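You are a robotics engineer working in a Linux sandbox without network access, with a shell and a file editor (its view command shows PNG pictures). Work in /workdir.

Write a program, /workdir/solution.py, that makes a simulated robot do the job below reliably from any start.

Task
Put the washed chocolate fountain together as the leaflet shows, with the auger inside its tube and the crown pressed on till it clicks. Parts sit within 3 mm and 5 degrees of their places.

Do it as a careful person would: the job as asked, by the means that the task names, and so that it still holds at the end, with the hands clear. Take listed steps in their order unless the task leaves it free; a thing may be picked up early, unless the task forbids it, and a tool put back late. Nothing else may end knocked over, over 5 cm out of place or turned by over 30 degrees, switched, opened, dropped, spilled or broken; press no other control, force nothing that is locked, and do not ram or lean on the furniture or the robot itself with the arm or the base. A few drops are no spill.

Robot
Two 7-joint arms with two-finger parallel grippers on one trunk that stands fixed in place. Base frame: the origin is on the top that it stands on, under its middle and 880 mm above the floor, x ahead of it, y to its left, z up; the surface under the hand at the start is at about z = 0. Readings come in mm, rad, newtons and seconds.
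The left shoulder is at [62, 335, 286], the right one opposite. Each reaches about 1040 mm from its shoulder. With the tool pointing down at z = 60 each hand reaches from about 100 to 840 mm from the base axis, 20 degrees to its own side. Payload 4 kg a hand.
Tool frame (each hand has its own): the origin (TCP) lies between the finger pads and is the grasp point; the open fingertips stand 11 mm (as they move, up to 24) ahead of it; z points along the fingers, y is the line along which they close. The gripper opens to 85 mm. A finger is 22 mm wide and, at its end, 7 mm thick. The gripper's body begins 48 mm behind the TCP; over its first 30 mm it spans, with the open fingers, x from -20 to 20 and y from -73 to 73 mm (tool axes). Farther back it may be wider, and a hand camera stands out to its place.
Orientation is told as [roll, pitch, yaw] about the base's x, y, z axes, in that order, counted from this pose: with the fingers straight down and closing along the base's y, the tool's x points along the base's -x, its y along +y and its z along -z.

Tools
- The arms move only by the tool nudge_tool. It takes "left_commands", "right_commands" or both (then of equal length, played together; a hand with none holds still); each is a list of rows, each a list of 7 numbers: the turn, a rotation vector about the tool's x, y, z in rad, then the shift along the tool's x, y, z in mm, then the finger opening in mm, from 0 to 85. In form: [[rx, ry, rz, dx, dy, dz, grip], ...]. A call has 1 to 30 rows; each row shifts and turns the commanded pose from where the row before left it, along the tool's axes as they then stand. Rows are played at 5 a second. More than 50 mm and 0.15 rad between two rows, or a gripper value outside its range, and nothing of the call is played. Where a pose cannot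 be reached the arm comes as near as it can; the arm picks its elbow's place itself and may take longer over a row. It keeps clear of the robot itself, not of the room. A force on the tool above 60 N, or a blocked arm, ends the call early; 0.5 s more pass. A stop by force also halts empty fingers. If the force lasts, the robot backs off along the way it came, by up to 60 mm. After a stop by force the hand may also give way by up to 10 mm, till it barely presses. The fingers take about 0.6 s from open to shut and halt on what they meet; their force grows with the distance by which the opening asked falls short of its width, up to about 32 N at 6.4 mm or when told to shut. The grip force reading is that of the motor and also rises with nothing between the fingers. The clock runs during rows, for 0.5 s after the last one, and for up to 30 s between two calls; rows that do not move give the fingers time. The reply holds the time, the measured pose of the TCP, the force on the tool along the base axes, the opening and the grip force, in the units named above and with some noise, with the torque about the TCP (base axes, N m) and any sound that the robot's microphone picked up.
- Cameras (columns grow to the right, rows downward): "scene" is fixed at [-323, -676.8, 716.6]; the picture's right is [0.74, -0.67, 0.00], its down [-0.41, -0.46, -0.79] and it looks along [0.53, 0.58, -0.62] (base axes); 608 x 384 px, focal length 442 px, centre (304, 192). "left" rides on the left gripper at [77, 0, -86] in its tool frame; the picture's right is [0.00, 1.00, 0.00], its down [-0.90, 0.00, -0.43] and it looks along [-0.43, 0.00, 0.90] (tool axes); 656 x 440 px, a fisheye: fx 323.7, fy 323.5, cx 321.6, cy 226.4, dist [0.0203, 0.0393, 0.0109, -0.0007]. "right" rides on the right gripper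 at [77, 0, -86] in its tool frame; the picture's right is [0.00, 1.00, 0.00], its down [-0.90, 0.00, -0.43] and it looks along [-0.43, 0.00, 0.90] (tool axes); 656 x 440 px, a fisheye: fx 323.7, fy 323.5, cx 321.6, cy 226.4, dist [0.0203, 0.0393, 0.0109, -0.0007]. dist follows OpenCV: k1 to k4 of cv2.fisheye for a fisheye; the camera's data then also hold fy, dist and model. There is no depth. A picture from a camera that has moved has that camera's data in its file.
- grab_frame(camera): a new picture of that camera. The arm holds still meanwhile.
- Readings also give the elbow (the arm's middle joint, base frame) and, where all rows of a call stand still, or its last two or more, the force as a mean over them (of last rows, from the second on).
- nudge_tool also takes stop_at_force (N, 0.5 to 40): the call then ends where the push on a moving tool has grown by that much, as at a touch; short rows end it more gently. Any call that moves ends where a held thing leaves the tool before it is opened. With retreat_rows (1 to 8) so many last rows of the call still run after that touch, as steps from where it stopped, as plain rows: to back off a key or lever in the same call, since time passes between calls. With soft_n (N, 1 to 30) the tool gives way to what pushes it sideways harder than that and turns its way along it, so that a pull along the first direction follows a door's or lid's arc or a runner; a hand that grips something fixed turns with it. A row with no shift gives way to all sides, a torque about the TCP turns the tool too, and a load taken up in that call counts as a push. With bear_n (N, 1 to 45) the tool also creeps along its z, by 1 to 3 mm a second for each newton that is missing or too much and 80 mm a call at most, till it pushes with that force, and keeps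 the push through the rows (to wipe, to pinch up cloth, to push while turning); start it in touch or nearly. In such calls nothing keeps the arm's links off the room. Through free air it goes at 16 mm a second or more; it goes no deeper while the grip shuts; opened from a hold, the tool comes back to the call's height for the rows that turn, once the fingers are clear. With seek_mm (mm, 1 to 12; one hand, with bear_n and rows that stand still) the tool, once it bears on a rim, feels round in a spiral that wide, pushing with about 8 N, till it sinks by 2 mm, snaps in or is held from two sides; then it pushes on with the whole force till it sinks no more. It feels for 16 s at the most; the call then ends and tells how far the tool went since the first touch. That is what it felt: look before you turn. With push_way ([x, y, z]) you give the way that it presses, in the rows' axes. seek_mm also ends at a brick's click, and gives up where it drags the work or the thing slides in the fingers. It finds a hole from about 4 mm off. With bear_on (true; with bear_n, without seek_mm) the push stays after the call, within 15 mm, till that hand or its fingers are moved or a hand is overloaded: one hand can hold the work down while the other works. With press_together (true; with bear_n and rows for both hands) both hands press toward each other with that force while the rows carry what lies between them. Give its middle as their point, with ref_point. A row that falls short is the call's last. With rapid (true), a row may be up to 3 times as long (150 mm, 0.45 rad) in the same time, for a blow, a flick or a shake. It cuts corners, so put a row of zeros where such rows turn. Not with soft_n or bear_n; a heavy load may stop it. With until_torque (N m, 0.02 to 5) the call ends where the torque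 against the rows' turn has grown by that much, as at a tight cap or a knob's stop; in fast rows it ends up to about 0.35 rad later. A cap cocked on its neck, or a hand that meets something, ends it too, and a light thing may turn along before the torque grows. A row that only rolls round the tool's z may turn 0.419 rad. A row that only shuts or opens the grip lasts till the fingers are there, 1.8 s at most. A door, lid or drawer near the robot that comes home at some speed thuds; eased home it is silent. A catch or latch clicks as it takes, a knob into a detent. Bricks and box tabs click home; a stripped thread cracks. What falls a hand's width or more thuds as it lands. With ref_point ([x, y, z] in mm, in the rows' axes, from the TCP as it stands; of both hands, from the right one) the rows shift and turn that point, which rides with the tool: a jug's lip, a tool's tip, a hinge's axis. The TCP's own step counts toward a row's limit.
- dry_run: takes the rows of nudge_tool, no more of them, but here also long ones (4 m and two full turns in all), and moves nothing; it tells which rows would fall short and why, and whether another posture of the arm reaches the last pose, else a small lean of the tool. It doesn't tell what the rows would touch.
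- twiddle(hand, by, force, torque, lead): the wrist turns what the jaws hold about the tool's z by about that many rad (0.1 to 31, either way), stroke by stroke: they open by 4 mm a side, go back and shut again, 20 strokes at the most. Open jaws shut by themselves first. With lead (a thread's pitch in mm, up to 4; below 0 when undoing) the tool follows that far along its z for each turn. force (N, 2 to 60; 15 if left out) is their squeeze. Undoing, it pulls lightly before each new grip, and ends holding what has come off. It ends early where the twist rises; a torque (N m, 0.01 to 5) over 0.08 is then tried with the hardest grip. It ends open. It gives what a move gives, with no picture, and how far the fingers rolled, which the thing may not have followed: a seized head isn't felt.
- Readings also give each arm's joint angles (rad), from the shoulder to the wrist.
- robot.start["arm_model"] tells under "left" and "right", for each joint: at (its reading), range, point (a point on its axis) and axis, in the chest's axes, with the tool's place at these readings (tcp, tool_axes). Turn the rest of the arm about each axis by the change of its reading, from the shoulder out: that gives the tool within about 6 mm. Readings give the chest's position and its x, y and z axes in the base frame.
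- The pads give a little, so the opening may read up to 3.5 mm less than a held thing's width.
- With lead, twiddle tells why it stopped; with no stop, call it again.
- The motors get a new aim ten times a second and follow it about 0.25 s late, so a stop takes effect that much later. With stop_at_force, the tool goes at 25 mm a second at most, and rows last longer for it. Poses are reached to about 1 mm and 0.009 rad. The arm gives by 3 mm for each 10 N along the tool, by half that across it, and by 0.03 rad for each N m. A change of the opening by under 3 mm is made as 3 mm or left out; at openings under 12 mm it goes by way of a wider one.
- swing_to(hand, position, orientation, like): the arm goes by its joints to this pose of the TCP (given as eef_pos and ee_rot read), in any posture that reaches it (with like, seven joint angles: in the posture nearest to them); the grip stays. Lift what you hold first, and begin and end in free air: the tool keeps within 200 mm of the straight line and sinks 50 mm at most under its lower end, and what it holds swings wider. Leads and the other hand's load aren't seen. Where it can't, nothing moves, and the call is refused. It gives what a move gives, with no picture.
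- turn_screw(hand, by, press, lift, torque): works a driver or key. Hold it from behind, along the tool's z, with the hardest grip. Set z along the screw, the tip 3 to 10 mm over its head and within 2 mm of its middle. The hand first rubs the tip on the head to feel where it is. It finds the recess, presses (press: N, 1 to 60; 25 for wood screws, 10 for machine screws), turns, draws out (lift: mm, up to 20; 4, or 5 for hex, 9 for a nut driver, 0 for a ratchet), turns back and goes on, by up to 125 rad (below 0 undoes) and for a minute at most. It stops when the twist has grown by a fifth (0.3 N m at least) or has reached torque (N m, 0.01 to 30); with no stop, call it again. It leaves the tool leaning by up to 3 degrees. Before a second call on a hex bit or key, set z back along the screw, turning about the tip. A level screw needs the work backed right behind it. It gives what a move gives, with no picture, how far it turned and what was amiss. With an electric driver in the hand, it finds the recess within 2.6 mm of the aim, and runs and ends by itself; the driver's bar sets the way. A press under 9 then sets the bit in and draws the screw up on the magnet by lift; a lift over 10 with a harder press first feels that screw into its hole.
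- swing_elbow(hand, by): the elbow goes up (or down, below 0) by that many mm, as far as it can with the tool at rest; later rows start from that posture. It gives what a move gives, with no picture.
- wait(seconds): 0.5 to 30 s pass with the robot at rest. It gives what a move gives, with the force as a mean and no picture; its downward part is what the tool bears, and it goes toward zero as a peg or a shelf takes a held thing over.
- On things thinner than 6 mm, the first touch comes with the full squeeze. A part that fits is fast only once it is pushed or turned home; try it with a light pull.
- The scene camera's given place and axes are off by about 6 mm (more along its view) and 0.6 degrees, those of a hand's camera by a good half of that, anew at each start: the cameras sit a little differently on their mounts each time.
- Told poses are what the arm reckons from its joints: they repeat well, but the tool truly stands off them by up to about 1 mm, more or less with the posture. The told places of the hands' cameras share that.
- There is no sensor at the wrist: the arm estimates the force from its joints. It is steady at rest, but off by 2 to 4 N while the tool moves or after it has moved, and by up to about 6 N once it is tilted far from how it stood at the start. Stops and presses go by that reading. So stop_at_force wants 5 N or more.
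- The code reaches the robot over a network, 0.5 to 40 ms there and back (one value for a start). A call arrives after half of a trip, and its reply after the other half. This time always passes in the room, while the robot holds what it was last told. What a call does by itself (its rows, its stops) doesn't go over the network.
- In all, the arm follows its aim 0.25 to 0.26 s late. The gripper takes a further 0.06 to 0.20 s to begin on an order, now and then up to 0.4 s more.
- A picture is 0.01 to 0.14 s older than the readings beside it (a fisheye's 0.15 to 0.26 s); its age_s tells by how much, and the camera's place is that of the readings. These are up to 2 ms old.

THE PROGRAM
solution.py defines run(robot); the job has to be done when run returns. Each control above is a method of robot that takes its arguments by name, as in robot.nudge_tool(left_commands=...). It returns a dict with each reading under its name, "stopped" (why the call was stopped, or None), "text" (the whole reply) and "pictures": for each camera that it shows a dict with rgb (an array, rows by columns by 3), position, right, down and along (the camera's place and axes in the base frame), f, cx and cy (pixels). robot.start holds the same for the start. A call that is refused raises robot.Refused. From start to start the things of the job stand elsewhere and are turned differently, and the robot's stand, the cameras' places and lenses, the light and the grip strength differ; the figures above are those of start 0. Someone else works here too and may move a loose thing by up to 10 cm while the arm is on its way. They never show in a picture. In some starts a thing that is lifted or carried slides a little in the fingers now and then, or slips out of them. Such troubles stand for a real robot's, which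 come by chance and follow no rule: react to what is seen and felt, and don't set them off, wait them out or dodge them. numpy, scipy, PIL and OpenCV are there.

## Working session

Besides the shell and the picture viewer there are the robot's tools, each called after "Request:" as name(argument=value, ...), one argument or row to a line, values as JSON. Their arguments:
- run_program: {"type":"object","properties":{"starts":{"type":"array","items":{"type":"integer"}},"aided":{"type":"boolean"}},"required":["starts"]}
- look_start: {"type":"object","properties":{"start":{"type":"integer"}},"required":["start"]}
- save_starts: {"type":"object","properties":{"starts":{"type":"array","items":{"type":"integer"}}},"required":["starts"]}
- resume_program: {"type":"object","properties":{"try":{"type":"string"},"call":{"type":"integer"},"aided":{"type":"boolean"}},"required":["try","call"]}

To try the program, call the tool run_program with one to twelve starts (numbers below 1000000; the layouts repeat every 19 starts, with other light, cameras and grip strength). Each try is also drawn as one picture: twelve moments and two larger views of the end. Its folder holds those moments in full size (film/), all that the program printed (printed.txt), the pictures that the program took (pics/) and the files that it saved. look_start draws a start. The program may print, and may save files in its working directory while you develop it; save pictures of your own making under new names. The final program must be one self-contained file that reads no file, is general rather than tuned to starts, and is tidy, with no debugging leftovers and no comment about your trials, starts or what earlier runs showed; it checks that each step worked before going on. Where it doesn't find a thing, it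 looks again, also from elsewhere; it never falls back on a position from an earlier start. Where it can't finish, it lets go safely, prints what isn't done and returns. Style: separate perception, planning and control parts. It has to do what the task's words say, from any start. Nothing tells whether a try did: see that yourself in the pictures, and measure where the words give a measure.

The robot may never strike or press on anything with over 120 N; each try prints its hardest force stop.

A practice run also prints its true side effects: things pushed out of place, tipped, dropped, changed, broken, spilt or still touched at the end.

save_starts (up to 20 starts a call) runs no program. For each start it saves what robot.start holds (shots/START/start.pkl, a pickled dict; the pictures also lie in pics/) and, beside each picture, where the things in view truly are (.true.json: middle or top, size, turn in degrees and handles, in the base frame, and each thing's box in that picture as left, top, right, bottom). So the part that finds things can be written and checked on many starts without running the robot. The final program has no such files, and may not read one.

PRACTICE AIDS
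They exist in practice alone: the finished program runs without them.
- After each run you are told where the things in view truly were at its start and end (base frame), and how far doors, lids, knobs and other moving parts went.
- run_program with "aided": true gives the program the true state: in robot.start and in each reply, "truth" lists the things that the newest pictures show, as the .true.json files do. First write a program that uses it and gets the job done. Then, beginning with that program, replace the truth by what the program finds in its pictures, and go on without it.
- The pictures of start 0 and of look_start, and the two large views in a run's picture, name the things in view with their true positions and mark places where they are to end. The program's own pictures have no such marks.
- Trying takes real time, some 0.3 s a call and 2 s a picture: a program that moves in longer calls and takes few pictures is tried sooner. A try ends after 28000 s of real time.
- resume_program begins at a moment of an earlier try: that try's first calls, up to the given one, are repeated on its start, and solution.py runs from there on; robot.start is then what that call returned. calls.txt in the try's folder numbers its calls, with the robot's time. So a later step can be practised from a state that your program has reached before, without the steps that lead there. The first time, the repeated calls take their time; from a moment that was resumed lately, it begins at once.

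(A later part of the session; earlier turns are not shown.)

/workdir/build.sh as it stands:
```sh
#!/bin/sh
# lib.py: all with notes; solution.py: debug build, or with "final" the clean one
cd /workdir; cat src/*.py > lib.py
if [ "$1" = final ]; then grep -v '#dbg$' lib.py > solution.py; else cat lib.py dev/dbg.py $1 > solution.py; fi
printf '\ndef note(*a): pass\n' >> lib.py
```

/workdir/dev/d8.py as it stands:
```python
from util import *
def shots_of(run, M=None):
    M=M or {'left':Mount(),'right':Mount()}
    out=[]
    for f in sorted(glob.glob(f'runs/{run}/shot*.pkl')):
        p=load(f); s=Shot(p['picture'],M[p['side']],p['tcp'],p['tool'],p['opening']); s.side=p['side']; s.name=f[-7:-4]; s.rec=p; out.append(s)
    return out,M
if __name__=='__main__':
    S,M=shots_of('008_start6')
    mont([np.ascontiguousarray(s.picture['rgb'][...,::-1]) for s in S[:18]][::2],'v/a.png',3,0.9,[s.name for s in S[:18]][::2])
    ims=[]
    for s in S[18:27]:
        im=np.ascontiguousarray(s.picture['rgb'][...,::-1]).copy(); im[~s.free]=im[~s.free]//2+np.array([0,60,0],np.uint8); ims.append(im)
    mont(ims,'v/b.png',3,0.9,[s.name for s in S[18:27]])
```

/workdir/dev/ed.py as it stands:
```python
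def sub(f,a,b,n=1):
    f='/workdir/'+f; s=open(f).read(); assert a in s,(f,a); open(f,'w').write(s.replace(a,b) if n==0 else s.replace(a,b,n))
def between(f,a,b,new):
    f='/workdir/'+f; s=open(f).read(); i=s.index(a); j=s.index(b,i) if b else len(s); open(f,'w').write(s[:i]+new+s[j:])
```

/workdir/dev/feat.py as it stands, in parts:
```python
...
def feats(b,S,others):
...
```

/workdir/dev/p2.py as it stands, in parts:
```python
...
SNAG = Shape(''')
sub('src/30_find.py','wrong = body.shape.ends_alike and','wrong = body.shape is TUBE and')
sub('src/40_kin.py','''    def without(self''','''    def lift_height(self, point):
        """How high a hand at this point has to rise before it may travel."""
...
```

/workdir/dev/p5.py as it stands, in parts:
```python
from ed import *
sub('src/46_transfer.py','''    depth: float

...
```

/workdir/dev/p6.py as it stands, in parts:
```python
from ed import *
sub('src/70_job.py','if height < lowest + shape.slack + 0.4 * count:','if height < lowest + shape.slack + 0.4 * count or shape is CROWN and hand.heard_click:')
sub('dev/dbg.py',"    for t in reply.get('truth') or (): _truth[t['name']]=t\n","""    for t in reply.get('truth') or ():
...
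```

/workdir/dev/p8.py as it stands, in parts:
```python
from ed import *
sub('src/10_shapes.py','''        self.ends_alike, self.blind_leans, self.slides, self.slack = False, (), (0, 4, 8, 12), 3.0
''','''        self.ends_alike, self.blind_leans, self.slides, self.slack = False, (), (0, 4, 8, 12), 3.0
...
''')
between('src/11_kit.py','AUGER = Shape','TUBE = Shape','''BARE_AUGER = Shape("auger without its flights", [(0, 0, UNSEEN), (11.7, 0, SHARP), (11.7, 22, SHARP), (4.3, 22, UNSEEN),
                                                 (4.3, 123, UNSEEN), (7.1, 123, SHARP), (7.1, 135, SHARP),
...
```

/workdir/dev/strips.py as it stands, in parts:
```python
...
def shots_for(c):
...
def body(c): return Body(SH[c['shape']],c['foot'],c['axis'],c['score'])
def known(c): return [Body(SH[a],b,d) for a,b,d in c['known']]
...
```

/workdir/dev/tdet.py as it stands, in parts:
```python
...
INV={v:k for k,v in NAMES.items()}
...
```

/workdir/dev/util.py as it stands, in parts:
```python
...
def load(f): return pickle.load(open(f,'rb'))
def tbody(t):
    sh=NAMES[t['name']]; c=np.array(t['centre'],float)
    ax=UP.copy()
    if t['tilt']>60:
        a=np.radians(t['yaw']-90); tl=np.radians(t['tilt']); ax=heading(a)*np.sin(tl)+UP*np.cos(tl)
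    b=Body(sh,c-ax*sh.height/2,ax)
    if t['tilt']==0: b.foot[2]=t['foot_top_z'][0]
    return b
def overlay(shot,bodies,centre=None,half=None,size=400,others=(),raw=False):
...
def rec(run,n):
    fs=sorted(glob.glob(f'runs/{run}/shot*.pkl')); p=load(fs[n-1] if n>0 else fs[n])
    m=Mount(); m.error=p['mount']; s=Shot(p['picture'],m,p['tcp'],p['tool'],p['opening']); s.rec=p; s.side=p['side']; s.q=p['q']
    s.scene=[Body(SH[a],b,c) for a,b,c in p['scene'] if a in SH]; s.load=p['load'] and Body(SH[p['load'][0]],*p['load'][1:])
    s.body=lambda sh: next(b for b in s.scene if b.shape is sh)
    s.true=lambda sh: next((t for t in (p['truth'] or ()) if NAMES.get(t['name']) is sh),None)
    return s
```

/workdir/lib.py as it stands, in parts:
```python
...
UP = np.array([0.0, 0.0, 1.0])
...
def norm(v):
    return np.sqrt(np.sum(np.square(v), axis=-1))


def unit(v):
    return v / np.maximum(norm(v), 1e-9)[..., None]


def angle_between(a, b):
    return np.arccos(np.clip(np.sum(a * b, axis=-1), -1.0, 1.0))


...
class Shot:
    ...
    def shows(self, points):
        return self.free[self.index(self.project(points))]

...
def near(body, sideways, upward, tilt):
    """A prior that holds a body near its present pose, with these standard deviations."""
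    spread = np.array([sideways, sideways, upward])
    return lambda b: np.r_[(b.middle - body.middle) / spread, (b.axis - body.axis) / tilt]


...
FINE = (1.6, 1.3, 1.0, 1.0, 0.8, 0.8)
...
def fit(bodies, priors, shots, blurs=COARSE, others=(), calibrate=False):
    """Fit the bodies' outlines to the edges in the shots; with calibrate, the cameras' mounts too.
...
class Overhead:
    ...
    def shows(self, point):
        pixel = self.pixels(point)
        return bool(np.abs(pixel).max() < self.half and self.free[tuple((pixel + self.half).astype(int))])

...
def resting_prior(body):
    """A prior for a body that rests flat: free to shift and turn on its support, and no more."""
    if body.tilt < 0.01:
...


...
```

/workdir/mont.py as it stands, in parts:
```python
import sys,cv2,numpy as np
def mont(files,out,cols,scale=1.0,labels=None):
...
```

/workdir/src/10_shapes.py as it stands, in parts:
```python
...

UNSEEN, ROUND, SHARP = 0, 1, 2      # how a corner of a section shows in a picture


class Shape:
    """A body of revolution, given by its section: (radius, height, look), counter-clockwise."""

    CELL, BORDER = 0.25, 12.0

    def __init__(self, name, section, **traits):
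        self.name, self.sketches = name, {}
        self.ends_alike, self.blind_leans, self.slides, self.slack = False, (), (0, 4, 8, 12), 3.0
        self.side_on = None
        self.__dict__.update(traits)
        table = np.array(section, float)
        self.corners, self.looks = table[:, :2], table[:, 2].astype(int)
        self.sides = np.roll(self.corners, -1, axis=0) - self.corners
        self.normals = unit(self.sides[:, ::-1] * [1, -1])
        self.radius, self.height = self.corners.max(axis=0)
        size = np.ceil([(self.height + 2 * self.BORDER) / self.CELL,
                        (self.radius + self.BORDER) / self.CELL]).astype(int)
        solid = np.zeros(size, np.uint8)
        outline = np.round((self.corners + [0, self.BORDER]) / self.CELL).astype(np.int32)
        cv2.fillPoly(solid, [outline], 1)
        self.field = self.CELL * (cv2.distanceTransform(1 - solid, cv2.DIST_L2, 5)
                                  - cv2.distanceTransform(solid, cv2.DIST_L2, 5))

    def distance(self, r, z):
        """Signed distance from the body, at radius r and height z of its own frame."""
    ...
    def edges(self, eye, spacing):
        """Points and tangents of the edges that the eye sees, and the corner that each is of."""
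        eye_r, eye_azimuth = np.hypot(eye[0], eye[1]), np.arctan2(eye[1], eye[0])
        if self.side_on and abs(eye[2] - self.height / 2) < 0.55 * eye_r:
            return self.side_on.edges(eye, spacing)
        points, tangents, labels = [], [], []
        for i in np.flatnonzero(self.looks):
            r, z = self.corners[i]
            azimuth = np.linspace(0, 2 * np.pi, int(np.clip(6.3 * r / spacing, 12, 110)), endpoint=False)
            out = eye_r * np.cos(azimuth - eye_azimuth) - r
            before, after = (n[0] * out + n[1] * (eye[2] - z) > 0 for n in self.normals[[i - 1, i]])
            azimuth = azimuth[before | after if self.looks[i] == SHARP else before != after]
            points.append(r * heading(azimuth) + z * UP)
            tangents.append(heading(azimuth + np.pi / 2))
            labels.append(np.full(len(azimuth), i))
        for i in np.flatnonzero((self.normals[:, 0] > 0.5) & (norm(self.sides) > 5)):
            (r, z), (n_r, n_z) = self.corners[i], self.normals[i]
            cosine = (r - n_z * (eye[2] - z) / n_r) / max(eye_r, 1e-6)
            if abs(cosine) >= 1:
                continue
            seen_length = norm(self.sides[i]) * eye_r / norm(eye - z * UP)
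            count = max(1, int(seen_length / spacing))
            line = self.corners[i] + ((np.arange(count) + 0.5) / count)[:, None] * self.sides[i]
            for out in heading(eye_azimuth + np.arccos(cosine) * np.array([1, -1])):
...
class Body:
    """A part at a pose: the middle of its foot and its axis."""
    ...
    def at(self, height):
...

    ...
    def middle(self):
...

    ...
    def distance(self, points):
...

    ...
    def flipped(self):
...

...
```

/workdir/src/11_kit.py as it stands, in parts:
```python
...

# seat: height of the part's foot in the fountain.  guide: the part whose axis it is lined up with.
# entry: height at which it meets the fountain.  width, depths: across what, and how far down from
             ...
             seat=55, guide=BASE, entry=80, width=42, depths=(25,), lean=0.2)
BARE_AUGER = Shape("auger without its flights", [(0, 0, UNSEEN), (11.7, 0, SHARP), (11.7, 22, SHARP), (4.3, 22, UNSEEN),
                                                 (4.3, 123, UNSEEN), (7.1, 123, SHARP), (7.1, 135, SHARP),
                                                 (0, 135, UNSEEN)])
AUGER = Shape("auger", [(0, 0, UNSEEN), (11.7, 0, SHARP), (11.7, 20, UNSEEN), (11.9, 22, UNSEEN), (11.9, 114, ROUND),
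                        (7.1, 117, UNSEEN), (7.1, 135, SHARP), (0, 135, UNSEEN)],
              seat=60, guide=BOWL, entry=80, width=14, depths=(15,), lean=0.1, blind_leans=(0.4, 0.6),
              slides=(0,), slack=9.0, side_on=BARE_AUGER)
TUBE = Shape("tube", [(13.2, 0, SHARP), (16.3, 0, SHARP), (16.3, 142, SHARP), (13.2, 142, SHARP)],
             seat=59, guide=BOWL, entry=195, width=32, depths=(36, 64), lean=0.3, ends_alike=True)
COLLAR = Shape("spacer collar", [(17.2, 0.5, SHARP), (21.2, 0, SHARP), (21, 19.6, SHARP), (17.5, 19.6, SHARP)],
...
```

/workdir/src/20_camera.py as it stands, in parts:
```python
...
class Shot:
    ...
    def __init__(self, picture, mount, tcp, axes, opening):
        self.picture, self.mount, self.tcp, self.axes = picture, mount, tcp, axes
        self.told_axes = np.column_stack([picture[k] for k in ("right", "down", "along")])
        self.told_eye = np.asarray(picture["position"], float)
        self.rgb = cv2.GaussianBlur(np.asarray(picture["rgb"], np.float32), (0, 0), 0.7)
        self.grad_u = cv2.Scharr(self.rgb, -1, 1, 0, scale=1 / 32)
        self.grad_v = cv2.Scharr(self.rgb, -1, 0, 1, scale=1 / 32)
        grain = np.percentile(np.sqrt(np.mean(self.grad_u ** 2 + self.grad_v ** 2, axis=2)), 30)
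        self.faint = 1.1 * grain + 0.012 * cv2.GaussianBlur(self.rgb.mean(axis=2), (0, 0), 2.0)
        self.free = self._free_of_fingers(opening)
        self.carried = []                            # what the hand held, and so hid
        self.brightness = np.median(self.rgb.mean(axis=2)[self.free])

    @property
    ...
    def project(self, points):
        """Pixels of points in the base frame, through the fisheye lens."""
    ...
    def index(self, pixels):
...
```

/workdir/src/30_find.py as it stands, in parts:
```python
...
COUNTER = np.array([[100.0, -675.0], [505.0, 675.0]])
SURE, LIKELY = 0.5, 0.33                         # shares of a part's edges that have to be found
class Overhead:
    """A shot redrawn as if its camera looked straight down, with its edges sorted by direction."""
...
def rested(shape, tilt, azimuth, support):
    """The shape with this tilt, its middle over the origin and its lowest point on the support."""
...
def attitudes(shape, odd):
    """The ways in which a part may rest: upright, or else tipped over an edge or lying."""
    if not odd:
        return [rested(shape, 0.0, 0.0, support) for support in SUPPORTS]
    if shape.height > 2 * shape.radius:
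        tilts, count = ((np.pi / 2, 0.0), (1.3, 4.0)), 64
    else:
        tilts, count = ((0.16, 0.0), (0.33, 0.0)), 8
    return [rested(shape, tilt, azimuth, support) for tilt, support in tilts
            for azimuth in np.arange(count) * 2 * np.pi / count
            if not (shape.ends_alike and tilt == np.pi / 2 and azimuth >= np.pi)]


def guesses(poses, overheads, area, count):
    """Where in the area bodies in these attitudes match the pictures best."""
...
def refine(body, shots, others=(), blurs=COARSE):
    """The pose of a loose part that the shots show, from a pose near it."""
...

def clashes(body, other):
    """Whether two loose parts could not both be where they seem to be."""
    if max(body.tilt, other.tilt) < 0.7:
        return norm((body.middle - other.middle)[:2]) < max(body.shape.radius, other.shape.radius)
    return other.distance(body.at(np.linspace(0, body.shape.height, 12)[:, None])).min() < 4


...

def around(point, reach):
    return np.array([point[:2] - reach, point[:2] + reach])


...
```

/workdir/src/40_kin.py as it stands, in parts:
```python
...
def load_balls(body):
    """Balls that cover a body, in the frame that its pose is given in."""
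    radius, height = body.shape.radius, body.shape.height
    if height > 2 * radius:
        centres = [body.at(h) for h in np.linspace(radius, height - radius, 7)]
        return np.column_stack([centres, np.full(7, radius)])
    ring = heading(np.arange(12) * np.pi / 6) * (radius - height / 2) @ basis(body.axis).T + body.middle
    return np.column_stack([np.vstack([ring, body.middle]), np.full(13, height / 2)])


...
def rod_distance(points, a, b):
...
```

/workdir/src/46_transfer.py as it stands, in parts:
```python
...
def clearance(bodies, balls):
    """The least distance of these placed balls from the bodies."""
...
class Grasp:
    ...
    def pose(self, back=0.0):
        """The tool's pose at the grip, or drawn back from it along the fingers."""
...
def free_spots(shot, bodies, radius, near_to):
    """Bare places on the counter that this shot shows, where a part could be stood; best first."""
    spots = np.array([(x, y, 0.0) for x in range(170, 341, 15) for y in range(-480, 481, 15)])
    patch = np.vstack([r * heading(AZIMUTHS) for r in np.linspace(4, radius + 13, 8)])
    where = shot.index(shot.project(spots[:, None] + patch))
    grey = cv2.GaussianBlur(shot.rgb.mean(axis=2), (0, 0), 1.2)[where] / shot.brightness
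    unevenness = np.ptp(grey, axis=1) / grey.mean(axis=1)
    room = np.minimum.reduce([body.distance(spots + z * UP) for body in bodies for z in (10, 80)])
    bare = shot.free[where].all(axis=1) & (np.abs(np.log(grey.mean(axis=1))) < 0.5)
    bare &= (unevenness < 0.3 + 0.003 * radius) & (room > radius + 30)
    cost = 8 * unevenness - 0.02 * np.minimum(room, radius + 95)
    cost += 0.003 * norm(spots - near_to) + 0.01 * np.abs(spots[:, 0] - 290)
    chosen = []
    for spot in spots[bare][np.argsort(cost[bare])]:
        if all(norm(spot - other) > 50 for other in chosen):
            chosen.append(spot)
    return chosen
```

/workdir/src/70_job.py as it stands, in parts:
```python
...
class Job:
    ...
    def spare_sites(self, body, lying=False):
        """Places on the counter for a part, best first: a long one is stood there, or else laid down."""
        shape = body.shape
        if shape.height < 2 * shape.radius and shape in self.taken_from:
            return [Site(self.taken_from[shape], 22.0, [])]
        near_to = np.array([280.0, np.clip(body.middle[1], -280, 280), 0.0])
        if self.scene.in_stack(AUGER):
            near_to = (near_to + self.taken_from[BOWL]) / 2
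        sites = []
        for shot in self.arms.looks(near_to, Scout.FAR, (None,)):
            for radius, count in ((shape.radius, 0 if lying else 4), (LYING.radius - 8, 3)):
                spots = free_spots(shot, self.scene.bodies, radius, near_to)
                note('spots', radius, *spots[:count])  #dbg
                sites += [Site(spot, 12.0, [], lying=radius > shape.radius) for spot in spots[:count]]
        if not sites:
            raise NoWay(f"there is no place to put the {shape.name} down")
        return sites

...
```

```bash
cd /workdir && export OMP_NUM_THREADS=1; cat > dev/t1.py <<'E'
import feat
from feat import *
C=load('v/feats.pkl')
A=[c for c in C if c['shape']=='auger' and c['ok'] and abs(c['axis'][2])<.5]
for p in (13,13.5,14,14.5,15,15.5):
    feat.PITCH=p
    print(p,np.concatenate([feats(body(c),shots_for(c),known(c))[:,3] for c in A]).round(2))
def ramp(v,a,b): return np.clip((v-a)/(b-a),0,1)
def like(c):
    F=c['f']
    if not len(F): return 0.8
    cs,col,light,ribs,streak,unev,rng=F.T; side=cs<.6
    v=ramp(col,.32,.2)*ramp(unev,.22,.12)**(side|(c['shape']=='auger'))
    if c['shape']=='tube': v=v*ramp(light,.55,.85)**side
    else: v=v*ramp(light,.7,1.)*ramp(ribs,.015,.05)**side
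    return v.mean()
for name in ('tube','auger'):
    print(name)
    for tag in dict.fromkeys(c['tag'] for c in C):
        cs=[c for c in C if c['tag']==tag and c['shape']==name]
        sc=lambda c:c['score']*(.4+.6*like(c))
        t=max([c for c in cs if c['ok']],key=sc,default=None); f=max([c for c in cs if not c['ok']],key=sc,default=None)
        if t and (like(t)<.9) or f and sc(f)>.25: print('  ',tag[0],tag[1][:2],t and f"true {t['score']:.2f}->{sc(t):.2f}",f and f"false {f['score']:.2f}->{sc(f):.2f} {body(f).middle.round(0)} t{np.degrees(body(f).tilt):.0f}")
E
python3 dev/t1.py
```

```text
13 [0.02 0.05 0.03 0.02 0.04 0.03 0.03 0.02]
13.5 [0.02 0.03 0.02 0.05 0.06 0.04 0.03 0.02]
14 [0.02 0.03 0.05 0.1  0.11 0.07 0.07 0.05]
14.5 [0.02 0.04 0.08 0.14 0.14 0.09 0.1  0.08]
15 [0.03 0.06 0.1  0.17 0.16 0.09 0.12 0.1 ]
15.5 [0.03 0.07 0.11 0.16 0.15 0.09 0.11 0.1 ]
tube
   010_start0 (1, 2) true 0.58->0.58 false 0.29->0.29 [135. 631.  71.] t0
   010_start3 (1, 2) true 0.58->0.58 false 0.31->0.29 [ 372. -342.   16.] t90
   010_start4 (1, 2) true 0.53->0.53 false 0.32->0.29 [329. 210.  16.] t90
   009_start7 (1, 2) true 0.53->0.53 false 0.46->0.46 [ 319. -490.   20.] t88
   010_start10 (1, 2) true 0.57->0.57 false 0.28->0.28 [128. 640.  71.] t0
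   010_start13 (1, 2) true 0.51->0.51 false 0.29->0.29 [402. 614.  71.] t0
   010_start16 (1, 2) true 0.27->0.23 false 0.28->0.28 [ 352. -520.   16.] t90
   016_start8 (1, 2) true 0.27->0.27 false 0.28->0.28 [466. 670.  71.] t0
   016_start8 (11, 12) true 0.38->0.38 false 0.35->0.35 [ 252. -637.   38.] t72
   016_start8 (13, 14) None false 0.38->0.29 [ 243. -639.   12.] t98
   016_start11 (55, 56) true 0.43->0.43 false 0.35->0.30 [ 390. -511.   16.] t90
   016_start11 (57, 58) true 0.42->0.42 false 0.45->0.40 [ 370. -512.   15.] t94
   016_start11 (59, 60) true 0.47->0.42 None
   016_start11 (62, 63) true 0.40->0.40 false 0.32->0.29 [ 372. -516.   16.] t90
   016_start12 (27, 28) true 0.41->0.28 false 0.29->0.13 [ 332. -392.   16.] t90
   016_start12 (29, 30) true 0.47->0.41 false 0.31->0.31 [ 500. -415.   16.] t90
   016_start12 (37, 38) true 0.53->0.52 false 0.39->0.39 [406. 213.  39.] t65
auger
   010_start2 (1, 2) true 0.32->0.28 false 0.29->0.13 [ 270. -317.   68.] t0
   010_start6 (1, 2) true 0.47->0.47 false 0.28->0.28 [ 202. -648.   34.] t77
   009_start7 (1, 2) true 0.45->0.45 false 0.32->0.26 [ 318. -484.   35.] t77
   009_start11 (1, 2) true 0.55->0.55 false 0.38->0.26 [ 366. -533.   12.] t90
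   010_start14 (1, 2) true 0.43->0.38 false 0.33->0.13 [179. 656.  12.] t90
   016_start8 (11, 12) true 0.54->0.54 false 0.30->0.28 [ 252. -601.   36.] t73
   016_start10 (23, 24) true 0.52->0.46 false 0.31->0.12 [ 334. -670.   67.] t0
   016_start11 (57, 58) true 0.48->0.42 false 0.42->0.17 [ 349. -512.   12.] t90
   016_start11 (59, 60) None false 0.42->0.37 [ 368. -534.   15.] t91
   016_start12 (1, 2) true 0.50->0.44 false 0.29->0.19 [474. 560.  68.] t0
   016_start12 (25, 26) true 0.42->0.30 false 0.38->0.33 [ 329. -476.   76.] t0
   016_start12 (27, 28) true 0.44->0.39 None
   016_start12 (29, 30) true 0.18->0.14 false 0.35->0.14 [ 498. -388.   12.] t90
   016_start12 (33, 34) true 0.30->0.28 false 0.33->0.13 [ 340. -475.   76.] t0
```

```bash
cd /workdir && export OMP_NUM_THREADS=1; cat > dev/t2.py <<'E'
from feat import *
from tdet import INV
C=load('v/feats.pkl'); ims=[]; lab=[]
for run,n0 in (('009_start7',1),('010_start16',1),('016_start8',1),('016_start11',57)):
    cs=[c for c in C if c['tag'][0]==run and c['tag'][1][0]==n0 and c['shape']=='tube']
    t=max([c for c in cs if c['ok']],key=lambda c:c['score']); f=max([c for c in cs if not c['ok'] and norm(body(c).middle-body(t).middle)<60],key=lambda c:c['score'],default=t)
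    tt=[x for n in t['tag'][1] for x in load(f'runs/{run}/shot{n:03d}.pkl')['truth'] if x['name']==INV[TUBE]][-1]
    b=tbody(tt); S=sorted([s for s in shots_for(t) if s.shows(b.at(np.linspace(0,135,9)[:,None])).mean()>0.8],key=lambda s:norm(s.eye-b.middle))
    r=fit([b],[resting_prior(b)],shots_for(t),FINE)[0]
    print(run,tt['centre'],tt['yaw'],'best true',body(t).middle,np.degrees(body(t).tilt),'from truth',r.score,r.middle,len(S))
    s=S[0]
    ims+=[overlay(s,[b],b.middle,90,360,raw=True),overlay(s,[r],b.middle,90,360),overlay(s,[body(t)],b.middle,90,360),overlay(s,[body(f)],b.middle,90,360)]
    lab+=[run,f'truth {r.score:.2f}',f"found {t['score']:.2f}",f"rival {f['score']:.2f}"]
mont(ims,'v/a.png',4,1,lab)
E
python3 dev/t2.py
```

```text
009_start7 [307.0, -512.0, 17.0] 0.0 best true [ 307.95 -513.43   16.32] 90.00215115103319 from truth 0.5364997567565212 [ 307.99 -513.27   17.01] 2
010_start16 [343.0, -539.0, 17.0] 178.0 best true [ 351.   -541.75   16.3 ] 90.00702072922037 from truth 0.37888308740865495 [ 341.99 -540.14   16.99] 2
016_start8 [366.0, -436.0, 16.0] 25.0 best true [ 371.03 -434.42   16.29] 89.99743905849058 from truth 0.38092819125605265 [ 365.19 -437.67   15.99] 3
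016_start11 [363.0, -534.0, 16.0] 12.0 best true [ 362.48 -533.36   16.3 ] 90.0046808542626 from truth 0.42855213542392634 [ 362.47 -533.4    16.  ] 1
```

View /workdir/v/a.png

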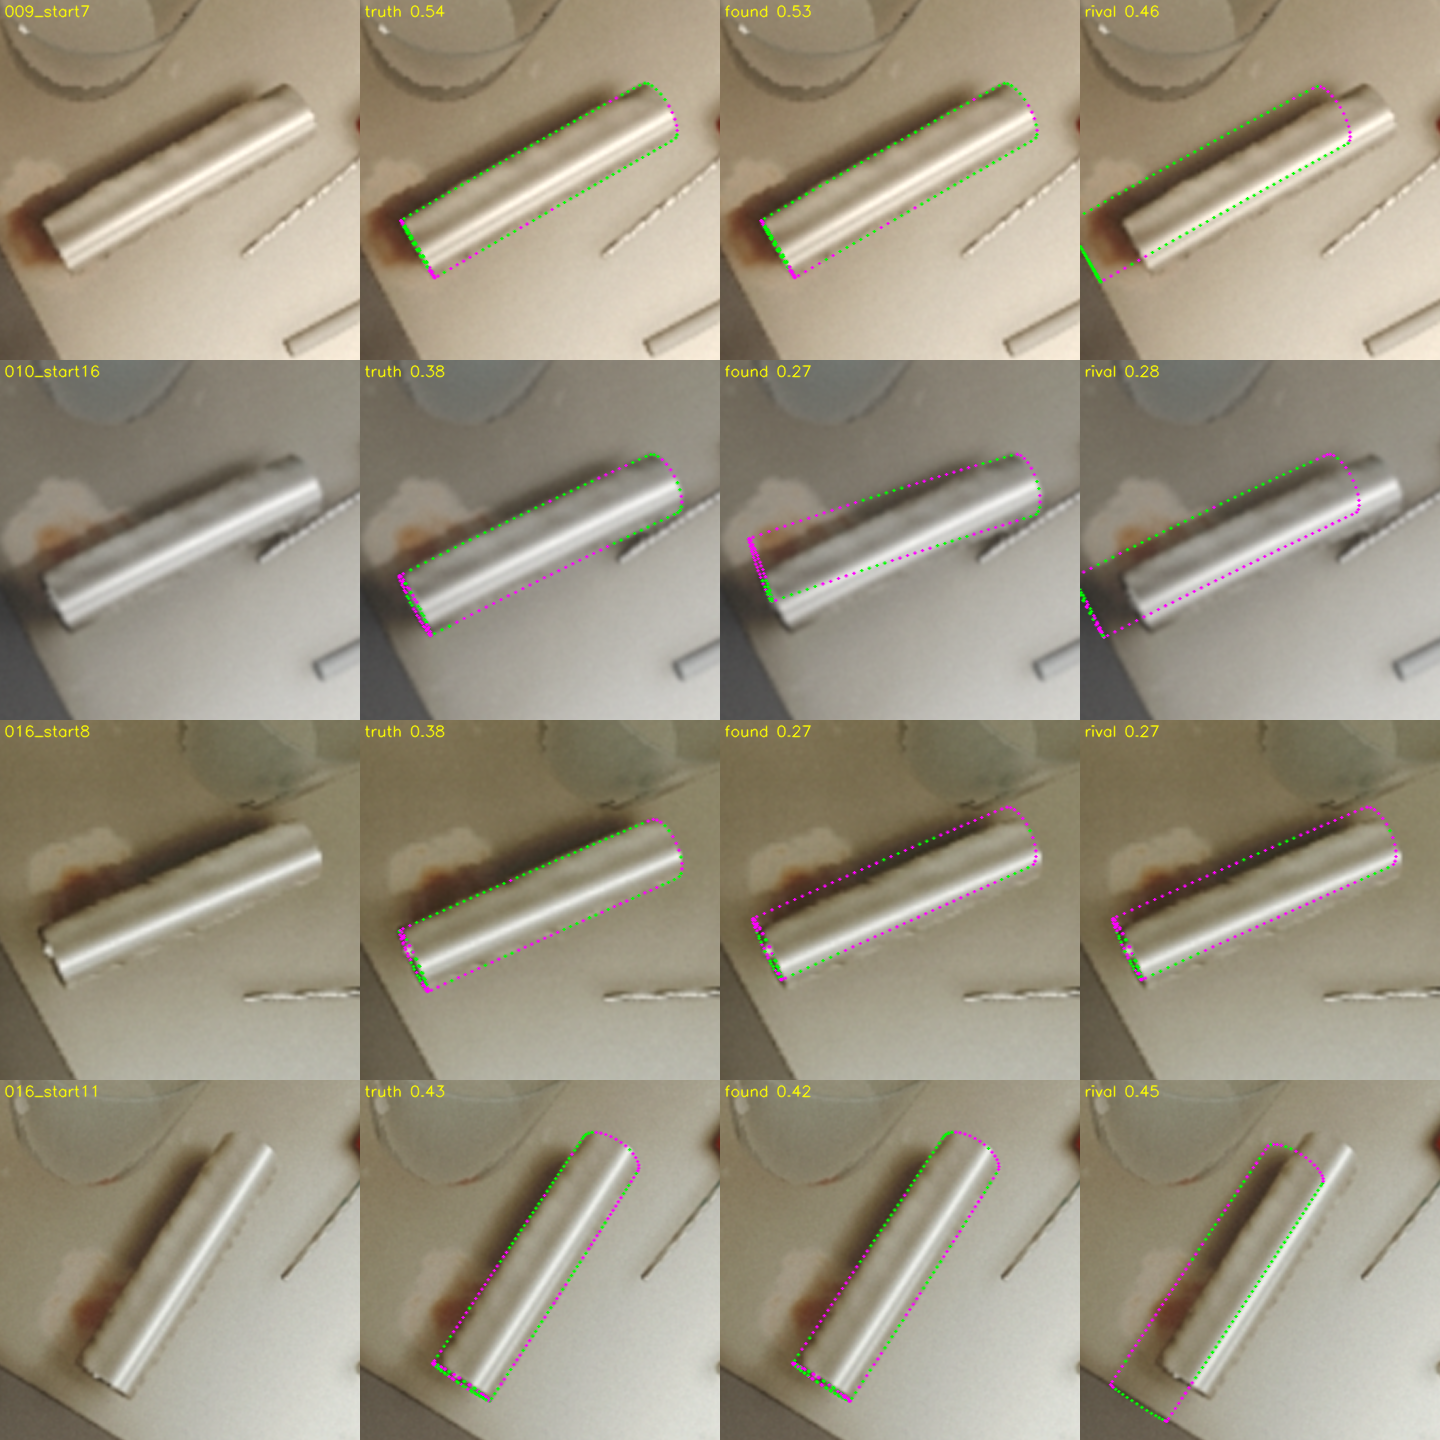

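```bash
cd /workdir && export OMP_NUM_THREADS=1; cat > dev/p9.py <<'E'
from ed import *
sub('src/10_shapes.py','UNSEEN, ROUND, SHARP = 0, 1, 2      # how a corner of a section shows in a picture','BLANK, UNSEEN, ROUND, SHARP = -1, 0, 1, 2    # how a corner of a section shows; BLANK: nor does the side after it')
sub('src/10_shapes.py','for i in np.flatnonzero(self.looks):','for i in np.flatnonzero(self.looks > UNSEEN):')
sub('src/10_shapes.py','(norm(self.sides) > 5)):','(norm(self.sides) > 5) & (self.looks != BLANK)):')
sub('src/10_shapes.py','< 0.55 * eye_r:','< SIDE_ON[0] * eye_r:')
sub('src/10_shapes.py','class Shape:','SIDE_ON = [0.55]\nclass Shape:')
E
python3 dev/p9.py; ./build.sh; cat > dev/t3.py <<'E'
from util import *
sec=lambda core:[(0,0,UNSEEN),(11.7,0,SHARP),(11.7,22,SHARP),(4.3,22,core),(4.3,123,UNSEEN),(7.1,123,SHARP),(7.1,135,SHARP),(0,135,UNSEEN)]
sec2=[(0,0,UNSEEN),(11.7,0,SHARP),(11.7,22,ROUND),(4.3,22,BLANK),(4.3,123,UNSEEN),(7.1,123,ROUND),(7.1,135,SHARP),(0,135,UNSEEN)]
V={'env':(None,0),'core':(Shape('a',sec(UNSEEN)),9),'nocore':(Shape('a',sec(BLANK)),9),'round':(Shape('a',sec2),9)}
rows=[]
for run,ns in (('016_start12',range(25,60)),('016_start8',range(6,17)),('011_start9',range(6,22)),('016_start11',range(54,70))):
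    for n in ns:
        s=rec(run,n); t=s.true(AUGER)
        if not t or s.load: continue
        b=tbody(t); b=b.flipped() if t['tilt']>60 else b
        if s.shows(b.at(np.linspace(0,135,9)[:,None])).mean()<.9 or norm(s.eye-b.middle)>520: continue
        th=np.degrees(angle_between(unit(s.eye-b.middle),b.axis))
        if th<24: continue
        r=[]
        for k,(m,lim) in V.items():
            AUGER.side_on=m; SIDE_ON[0]=lim; r.append(fit([b],[near(b,3,1,.02)],[s],FINE)[0].score)
        rows.append((th,norm(s.eye-b.middle),t['tilt'],*r))
print(list(V)); print(np.array(sorted(rows)))
E
python3 dev/t3.py
```

```text
['env', 'core', 'nocore', 'round']
[[ 25.2  357.13   0.     0.41   0.25   0.32   0.28]
 [ 27.38 360.27   0.     0.44   0.27   0.36   0.33]
 [ 33.37 268.94   0.     0.51   0.34   0.47   0.46]
 [ 40.89 430.06   0.     0.36   0.18   0.39   0.4 ]
 [ 43.44 148.73   0.     0.51   0.36   0.52   0.56]
 [ 87.97 300.36  90.     0.39   0.44   0.47   0.23]
 [ 88.06 301.11  90.     0.35   0.44   0.46   0.21]
 [ 88.21 300.32  90.     0.38   0.44   0.47   0.23]
 [ 94.13 403.46  90.     0.31   0.46   0.48   0.52]
 [ 99.75 413.01  90.     0.3    0.41   0.49   0.53]
 [101.15 301.2   90.     0.31   0.24   0.46   0.5 ]
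 [101.56 301.58  90.     0.31   0.17   0.51   0.53]
 [101.67 301.    90.     0.32   0.41   0.5    0.54]
 [106.29 418.35  90.     0.21   0.28   0.23   0.27]
 [107.73 420.93  90.     0.19   0.27   0.23   0.26]
 [115.44 458.43  90.     0.24   0.32   0.37   0.36]
 [117.24 450.51  90.     0.23   0.28   0.33   0.33]
 [125.14 458.35  90.     0.36   0.31   0.42   0.42]
 [126.18 388.33  90.     0.31   0.31   0.4    0.4 ]
 [132.19 517.11  90.     0.26   0.28   0.36   0.33]
 [140.12 484.96  90.     0.36   0.34   0.46   0.47]
 [140.32 485.14  90.     0.4    0.27   0.47   0.49]]
```

```bash
cd /workdir && export OMP_NUM_THREADS=1; cat > dev/p10.py <<'E'
from ed import *
sub('src/10_shapes.py','SIDE_ON = [0.55]\n','')
sub('src/10_shapes.py','< SIDE_ON[0] * eye_r:','< self.side_on.steepest * eye_r:')
sub('src/10_shapes.py','''        self.radius, self.height = self.corners.max(axis=0)
''','''        self.radius, self.height = self.corners.max(axis=0)
        self.long = self.height > 2 * self.radius
''')
between('src/11_kit.py','BARE_AUGER = Shape','AUGER = Shape("auger", ','')
sub('src/11_kit.py','side_on=BARE_AUGER','side_on=AUGER_ENDS')
sub('src/11_kit.py','lean=0.3, ends_alike=True)','lean=0.3, ends_alike=True,\n             side_on=TUBE_OUTSIDE)')
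sub('src/11_kit.py','''# seat: height''','''# What shows of the long parts from the side, up to a line of sight of this steepness.
AUGER_ENDS = Shape("auger's ends", [(0, 0, UNSEEN), (11.7, 0, SHARP), (11.7, 22, SHARP), (4.3, 22, BLANK),
                                    (4.3, 123, UNSEEN), (7.1, 123, SHARP), (7.1, 135, SHARP), (0, 135, UNSEEN)],
                   steepest=1.1)
TUBE_OUTSIDE = Shape("tube's outside", [(0, 0, UNSEEN), (16.3, 0, SHARP), (16.3, 142, SHARP), (0, 142, UNSEEN)],
                     steepest=0.55)
AUGER_PITCH = 15.0

# seat: height''')
sub('src/30_find.py','if shape.height > 2 * shape.radius:','if shape.long:')
sub('src/40_kin.py','if height > 2 * radius:','if body.shape.long:')
sub('src/70_job.py','if shape.height < 2 * shape.radius and','if not shape.long and')
sub('src/20_camera.py','''        self.brightness = np.median(self.rgb.mean(axis=2)[self.free])
''','''        self.ground = np.median(self.rgb[self.free], axis=0) + 1     # the counter's colour, near enough
''')
sub('src/46_transfer.py','/ shot.brightness','/ shot.ground.mean()')
between('src/30_find.py','def clashes','def around','''def polished(body, shots, others):
    """The best pose near that of a lying part, whose shine and shadow make edges beside its own."""
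    across = unit(np.cross(UP, body.axis))
    steps = [(a * across, b * across) for a, b in itertools.product((-5, 0, 5), repeat=2)]
    steps += [(a * body.axis, a * body.axis) for a in (-20, -10, 10, 20)]
    for _ in range(3):
        starts = [Body(body.shape, body.foot + a, unit(body.top + b - body.foot - a)) for a, b in steps]
        found = [fit([start], [near(start, 10, 0.3, np.array([0.2, 0.2, 0.003]))], shots, FINE[2:], others)[0]
                 for start in starts]
        best = max((appraised(b, shots, others) for b in found), key=lambda b: b.score)
        if best.score < body.score + 0.01:
            break
        body = best
    return body


def ramp(value, poor, good):
    return np.clip((value - poor) / (good - poor), 0, 1)


def likeness(body, shots, others):
    """How much (0 to 1) a long part's surface looks as it should.

    Neither has much colour.  The tube shines evenly along its side; the auger is light and ribbed.
    """
    heights = np.arange(4, body.shape.height - 3, 1.5)
    axis, grades = body.at(heights[:, None]), []
    for shot in shots if body.shape.long else ():
        across = unit(np.cross(body.axis, shot.eye - body.middle)) * body.shape.radius
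        where = shot.index(shot.project(axis[:, None] + np.linspace(-0.8, 0.8, 11)[:, None] * across))
        seen = shot.free[where].all(axis=1)
        for other in others:
            seen &= other.distance(axis + unit(shot.eye - axis) * np.arange(0, 150, 6)[:, None, None]).min(axis=0) > 2
        steepness = abs(unit(shot.eye - body.middle) @ body.axis)
        if seen.mean() < 0.7 or steepness > 0.98:
            continue
        strip = (shot.rgb[where][seen] + 8) / (shot.ground + 8)
        grey, side_on = strip.mean(axis=2), steepness < 0.6
        tint = np.percentile(norm(np.log(strip / grey[..., None])), 75)
        light = np.percentile(grey[:, 3:8].max(axis=1), 15)
        varying = (grey - np.median(grey, axis=0)) / grey.mean()
        ribs = 2 * np.abs(np.exp(2j * np.pi * heights[seen] / AUGER_PITCH) @ varying).mean() / len(grey)
        even = ramp(np.abs(varying).mean(), 0.22, 0.12)
        if body.shape is TUBE:
            grade = even * ramp(light, 0.55, 0.85) if side_on else 1.0
        else:
            grade = ramp(light, 0.7, 1.0) * (ramp(ribs, 0.015, 0.04) if side_on else even)
        grades.append(grade * ramp(tint, 0.32, 0.2))
    return float(np.mean(grades)) if grades else 0.8 if body.shape.long else 1.0


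def borne(body, others):
    """Whether the counter, a board or another part could hold a body at its pose."""
    drop = rested(body.shape, body.tilt, 0.0, 0.0).middle[2]
    balanced = not body.shape.long or min(body.tilt, abs(body.tilt - np.pi / 2)) < 0.15
    propped = clearance(others, load_balls(body)) < 5
    return body.middle[2] > drop - 4 and (propped or balanced and body.middle[2] < drop + 12)


def appraised(body, shots, others):
    """The body, its score lowered if it does not look or rest as the part would."""
    credit = (0.4 + 0.6 * likeness(body, shots, others)) * (1.0 if borne(body, others) else 0.7)
    return replace(body, score=body.score * credit)


def clashes(body, other):
    """Whether two loose parts could not both be where they seem to be."""
    if max(body.tilt, other.tilt) < 0.7:
        return norm((body.middle - other.middle)[:2]) < max(body.shape.radius, other.shape.radius)
    axis = body.at(np.linspace(0, body.shape.height, 12)[:, None])
    if other.shape.long:
        return rod_distance(axis, other.foot, other.top).min() < other.shape.radius + 4
    return other.distance(axis).min() < 4


def find(shape, shots, overheads, others, area=COUNTER, hint=None):
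    """Poses of a loose part that the shots speak for, best first."""
    found = [appraised(refine(hint, shots, others), shots, others)] if hint else []
    for odd in (False, True):
        if any(body.score > SURE for body in found):
            break
        rough = [body for body in guesses(attitudes(shape, odd), overheads, area, 14)
                 if not any(clashes(body, other) for other in others)]
        rough.sort(key=lambda b: -b.score * (0.4 + 0.6 * likeness(b, shots, others)))
        found += [appraised(refine(body, shots, others), shots, others) for body in rough[:3]]
    found.sort(key=lambda b: -b.score)
    found[:2] = [polished(b, shots, others) if shape.long and b.tilt > 1 else b for b in found[:2]]
    kept = []
    for body in sorted(found, key=lambda b: -b.score):
        if not any(clashes(body, other) for other in [*others, *kept]):
            kept.append(body)
    return kept


''')
E
python3 dev/p10.py; ./build.sh; cat > dev/t4.py <<'E'
from strips import *
from tdet import INV
C=load(f'v/cands_{sys.argv[1]}.pkl'); tags={}
for c in C: tags.setdefault(c['tag'],c)
for tag,c in tags.items():
    S=shots_for(c); O=[Overhead(s) for s in S]; kn=known(c); line=f"{tag[0]} {tag[1][0]}:"; t0=time.time()
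    T={x['name']:x for n in tag[1] for x in load(sorted(glob.glob(f'runs/{tag[0]}/shot*.pkl'))[n-1])['truth']}
    for sh in (TUBE,AUGER):
        r=find(sh,S,O,kn); t=T.get(INV[sh]); e=[norm(b.middle-t['centre']) if t else 99 for b in r]
        line+=f" {sh.name}{'*' if t and t['tilt']>30 else ''} "+' '.join(f"{'**' if d<12 else ''}{b.score:.2f}"+(f"(e{d:.0f})" if 3<d<40 else '') for b,d in zip(r[:3],e))+' |'
        if r and r[0].score>.33: kn=kn+[r[0]]
    print(line,f'{time.time()-t0:.0f}s',flush=True)
E
(timeout 575 python3 dev/t4.py 0 > v/c0.txt 2>&1 &  timeout 575 python3 dev/t4.py 1 > v/c1.txt 2>&1; wait); cut -c1-170 v/c0.txt v/c1.txt
```

```text
Traceback (most recent call last):
  File "/workdir/dev/t4.py", line 1, in <module>
    from strips import *
  File "/workdir/dev/strips.py", line 2, in <module>
    SH[BARE_AUGER.name]=BARE_AUGER
                        ^^^^^^^^^^
NameError: name 'BARE_AUGER' is not defined
Traceback (most recent call last):
  File "/workdir/dev/t4.py", line 1, in <module>
    from strips import *
  File "/workdir/dev/strips.py", line 2, in <module>
    SH[BARE_AUGER.name]=BARE_AUGER
                        ^^^^^^^^^^
NameError: name 'BARE_AUGER' is not defined
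```

```bash
cd /workdir && export OMP_NUM_THREADS=1; sed -i '/BARE_AUGER/d' dev/strips.py; (timeout 575 python3 dev/t4.py 0 > v/c0.txt 2>&1 &  timeout 575 python3 dev/t4.py 1 > v/c1.txt 2>&1; wait); cut -c1-170 v/c0.txt v/c1.txt
```

```text
010_start0 1: tube* **0.64(e3) 0.22 0.21 | auger **0.57 0.15 0.08 | 13s
010_start1 1: tube **0.51 0.13 0.13 | auger **0.52 0.17 0.07 | 3s
010_start2 1: tube **0.59 0.17 0.09 | auger **0.40 0.09 0.08 | 20s
010_start3 1: tube **0.58 0.23 0.15 | auger **0.48 0.24 0.08 | 16s
010_start4 1: tube* **0.54 0.31 0.14 | auger **0.47 0.20 0.11 | 35s
009_start5 1: tube **0.45 0.25 0.18 | auger **0.45 0.20 0.12 | 28s
010_start6 1: tube **0.59 0.21 0.12 | auger **0.47 0.15 0.13 | 17s
009_start7 1: tube* **0.52 0.23 0.15 | auger **0.44 0.16 0.13 | 29s
010_start8 1: tube* **0.47 0.21 0.13 | auger **0.44 0.14 0.12 | 29s
010_start9 1: tube **0.40 0.24 0.17 | auger **0.48 0.10 0.09 | 25s
010_start10 1: tube **0.57 0.16 0.15 | auger **0.59 0.17 0.15 | 2s
009_start11 1: tube* **0.47 0.21 0.16 | auger **0.51 0.15 0.10 | 13s
009_start12 1: tube* **0.49 0.30 0.20 | auger **0.43 0.19 0.11 | 26s
010_start13 1: tube **0.51 0.27 0.26 | auger **0.55 0.12 0.09 | 1s
010_start14 1: tube **0.50 0.24 0.15 | auger **0.40 0.15 0.11 | 15s
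010_start16 1: tube* 0.28(e21) 0.18 0.14 | auger **0.49 0.13 0.11 | 25s
016_start8 1: tube* **0.39 0.28 0.20 | auger **0.34 0.14 0.12 | 35s
016_start8 11: tube* 0.37 0.20(e19) 0.18 | auger **0.54 0.20 0.18 | 3s
016_start8 13: tube* 0.25 0.13 0.10 | auger 0.27(e30) 0.13 0.10 | 4s
016_start8 15: tube* 0.25(e32) 0.14 0.13 | auger **0.48 0.16 0.15 | 6s
016_start10 1: tube **0.59 0.24 0.12 | auger **0.61 0.13 0.06 | 2s
016_start10 23: tube **0.57 0.12 | auger **0.46 0.09 0.08 | 3s
016_start11 1: tube* **0.46 0.23 0.16 | auger **0.40 0.16(e17) 0.08 | 37s
016_start11 55: tube* **0.43 0.30(e35) 0.16 | auger **0.48 0.09 0.08 | 5s
016_start11 57: tube* **0.42 0.24 0.20(e37) | auger **0.42 0.15 0.12 | 5s
016_start11 59: tube* **0.41 0.12 0.09 | auger 0.18 0.11 | 3s
016_start11 62: tube* **0.45 0.18 0.10 | auger **0.42 0.09 0.07 | 6s
016_start11 66: tube* **0.48 0.17 0.15 | auger **0.46 0.13 0.11 | 6s
016_start12 1: tube* **0.45 0.22 0.20 | auger **0.46 0.17 0.09 | 36s
016_start12 25: tube **0.56 0.15 0.09 | auger* **0.43 0.18 0.12 | 5s
016_start12 27: tube 0.12 0.09 0.08 | auger* **0.48 | 6s
016_start12 29: tube **0.41 0.33 0.11 | auger* **0.41 0.17 0.13 | 5s
016_start12 33: tube **0.58 0.13 0.13 | auger* 0.14 0.14 0.12(e29) | 4s
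016_start12 37: tube **0.52 0.29 0.10 | auger* **0.48 0.14 0.07 | 6s
016_start12 40: tube **0.71(e3) 0.20(e33) 0.14 | auger* 0.37 0.34 0.19 | 3s
012_start0 1: tube* **0.52 0.21 0.19 | auger **0.55 0.12 0.10(e37) | 16s
012_start4 1: tube* **0.56 0.24 0.12 | auger **0.39 0.17 0.13 | 33s
011_start9 1: tube **0.43 0.21 0.12 | auger **0.51 0.10 0.08 | 20s
```

```bash
cd /workdir && export OMP_NUM_THREADS=1; cat > dev/t5.py <<'E'
from strips import *
C=load('v/cands_1.pkl'); ims=[]; lab=[]
for run,n0,sh in (('016_start8',11,TUBE),('016_start12',40,AUGER),('016_start12',29,TUBE)):
    c=next(c for c in C if c['tag'][0]==run and c['tag'][1][0]==n0)
    S=shots_for(c); O=[Overhead(s) for s in S]; kn=known(c)
    if sh is AUGER: kn+=find(TUBE,S,O,kn)[:1]
    for b in find(sh,S,O,kn)[:2]:
        print(run,b.middle,np.degrees(b.tilt).round(),round(b.score,2),likeness(b,S,kn),borne(b,kn))
        for s in S: ims.append(overlay(s,[b],b.middle,100,330)); lab.append(f'{run} {b.score:.2f}')
mont(ims,'v/a.png',4,1,lab)
E
python3 dev/t5.py
```

```text
016_start8 [ 250.17 -587.89   24.31] 90.0 0.37 0.8678493499755859 True
016_start8 [ 360.74 -436.47   34.73] 80.0 0.2 1.0 False
016_start12 [ 324.75 -507.4    67.5 ] 0.0 0.37 0.8 True
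016_start12 [ 319.42 -236.73   11.88] 90.0 0.34 1.0 True
016_start12 [ 335.62 -480.7    71.01] 0.0 0.41 0.8 True
016_start12 [ 499.92 -404.12   16.3 ] 90.0 0.33 1.0 True
```

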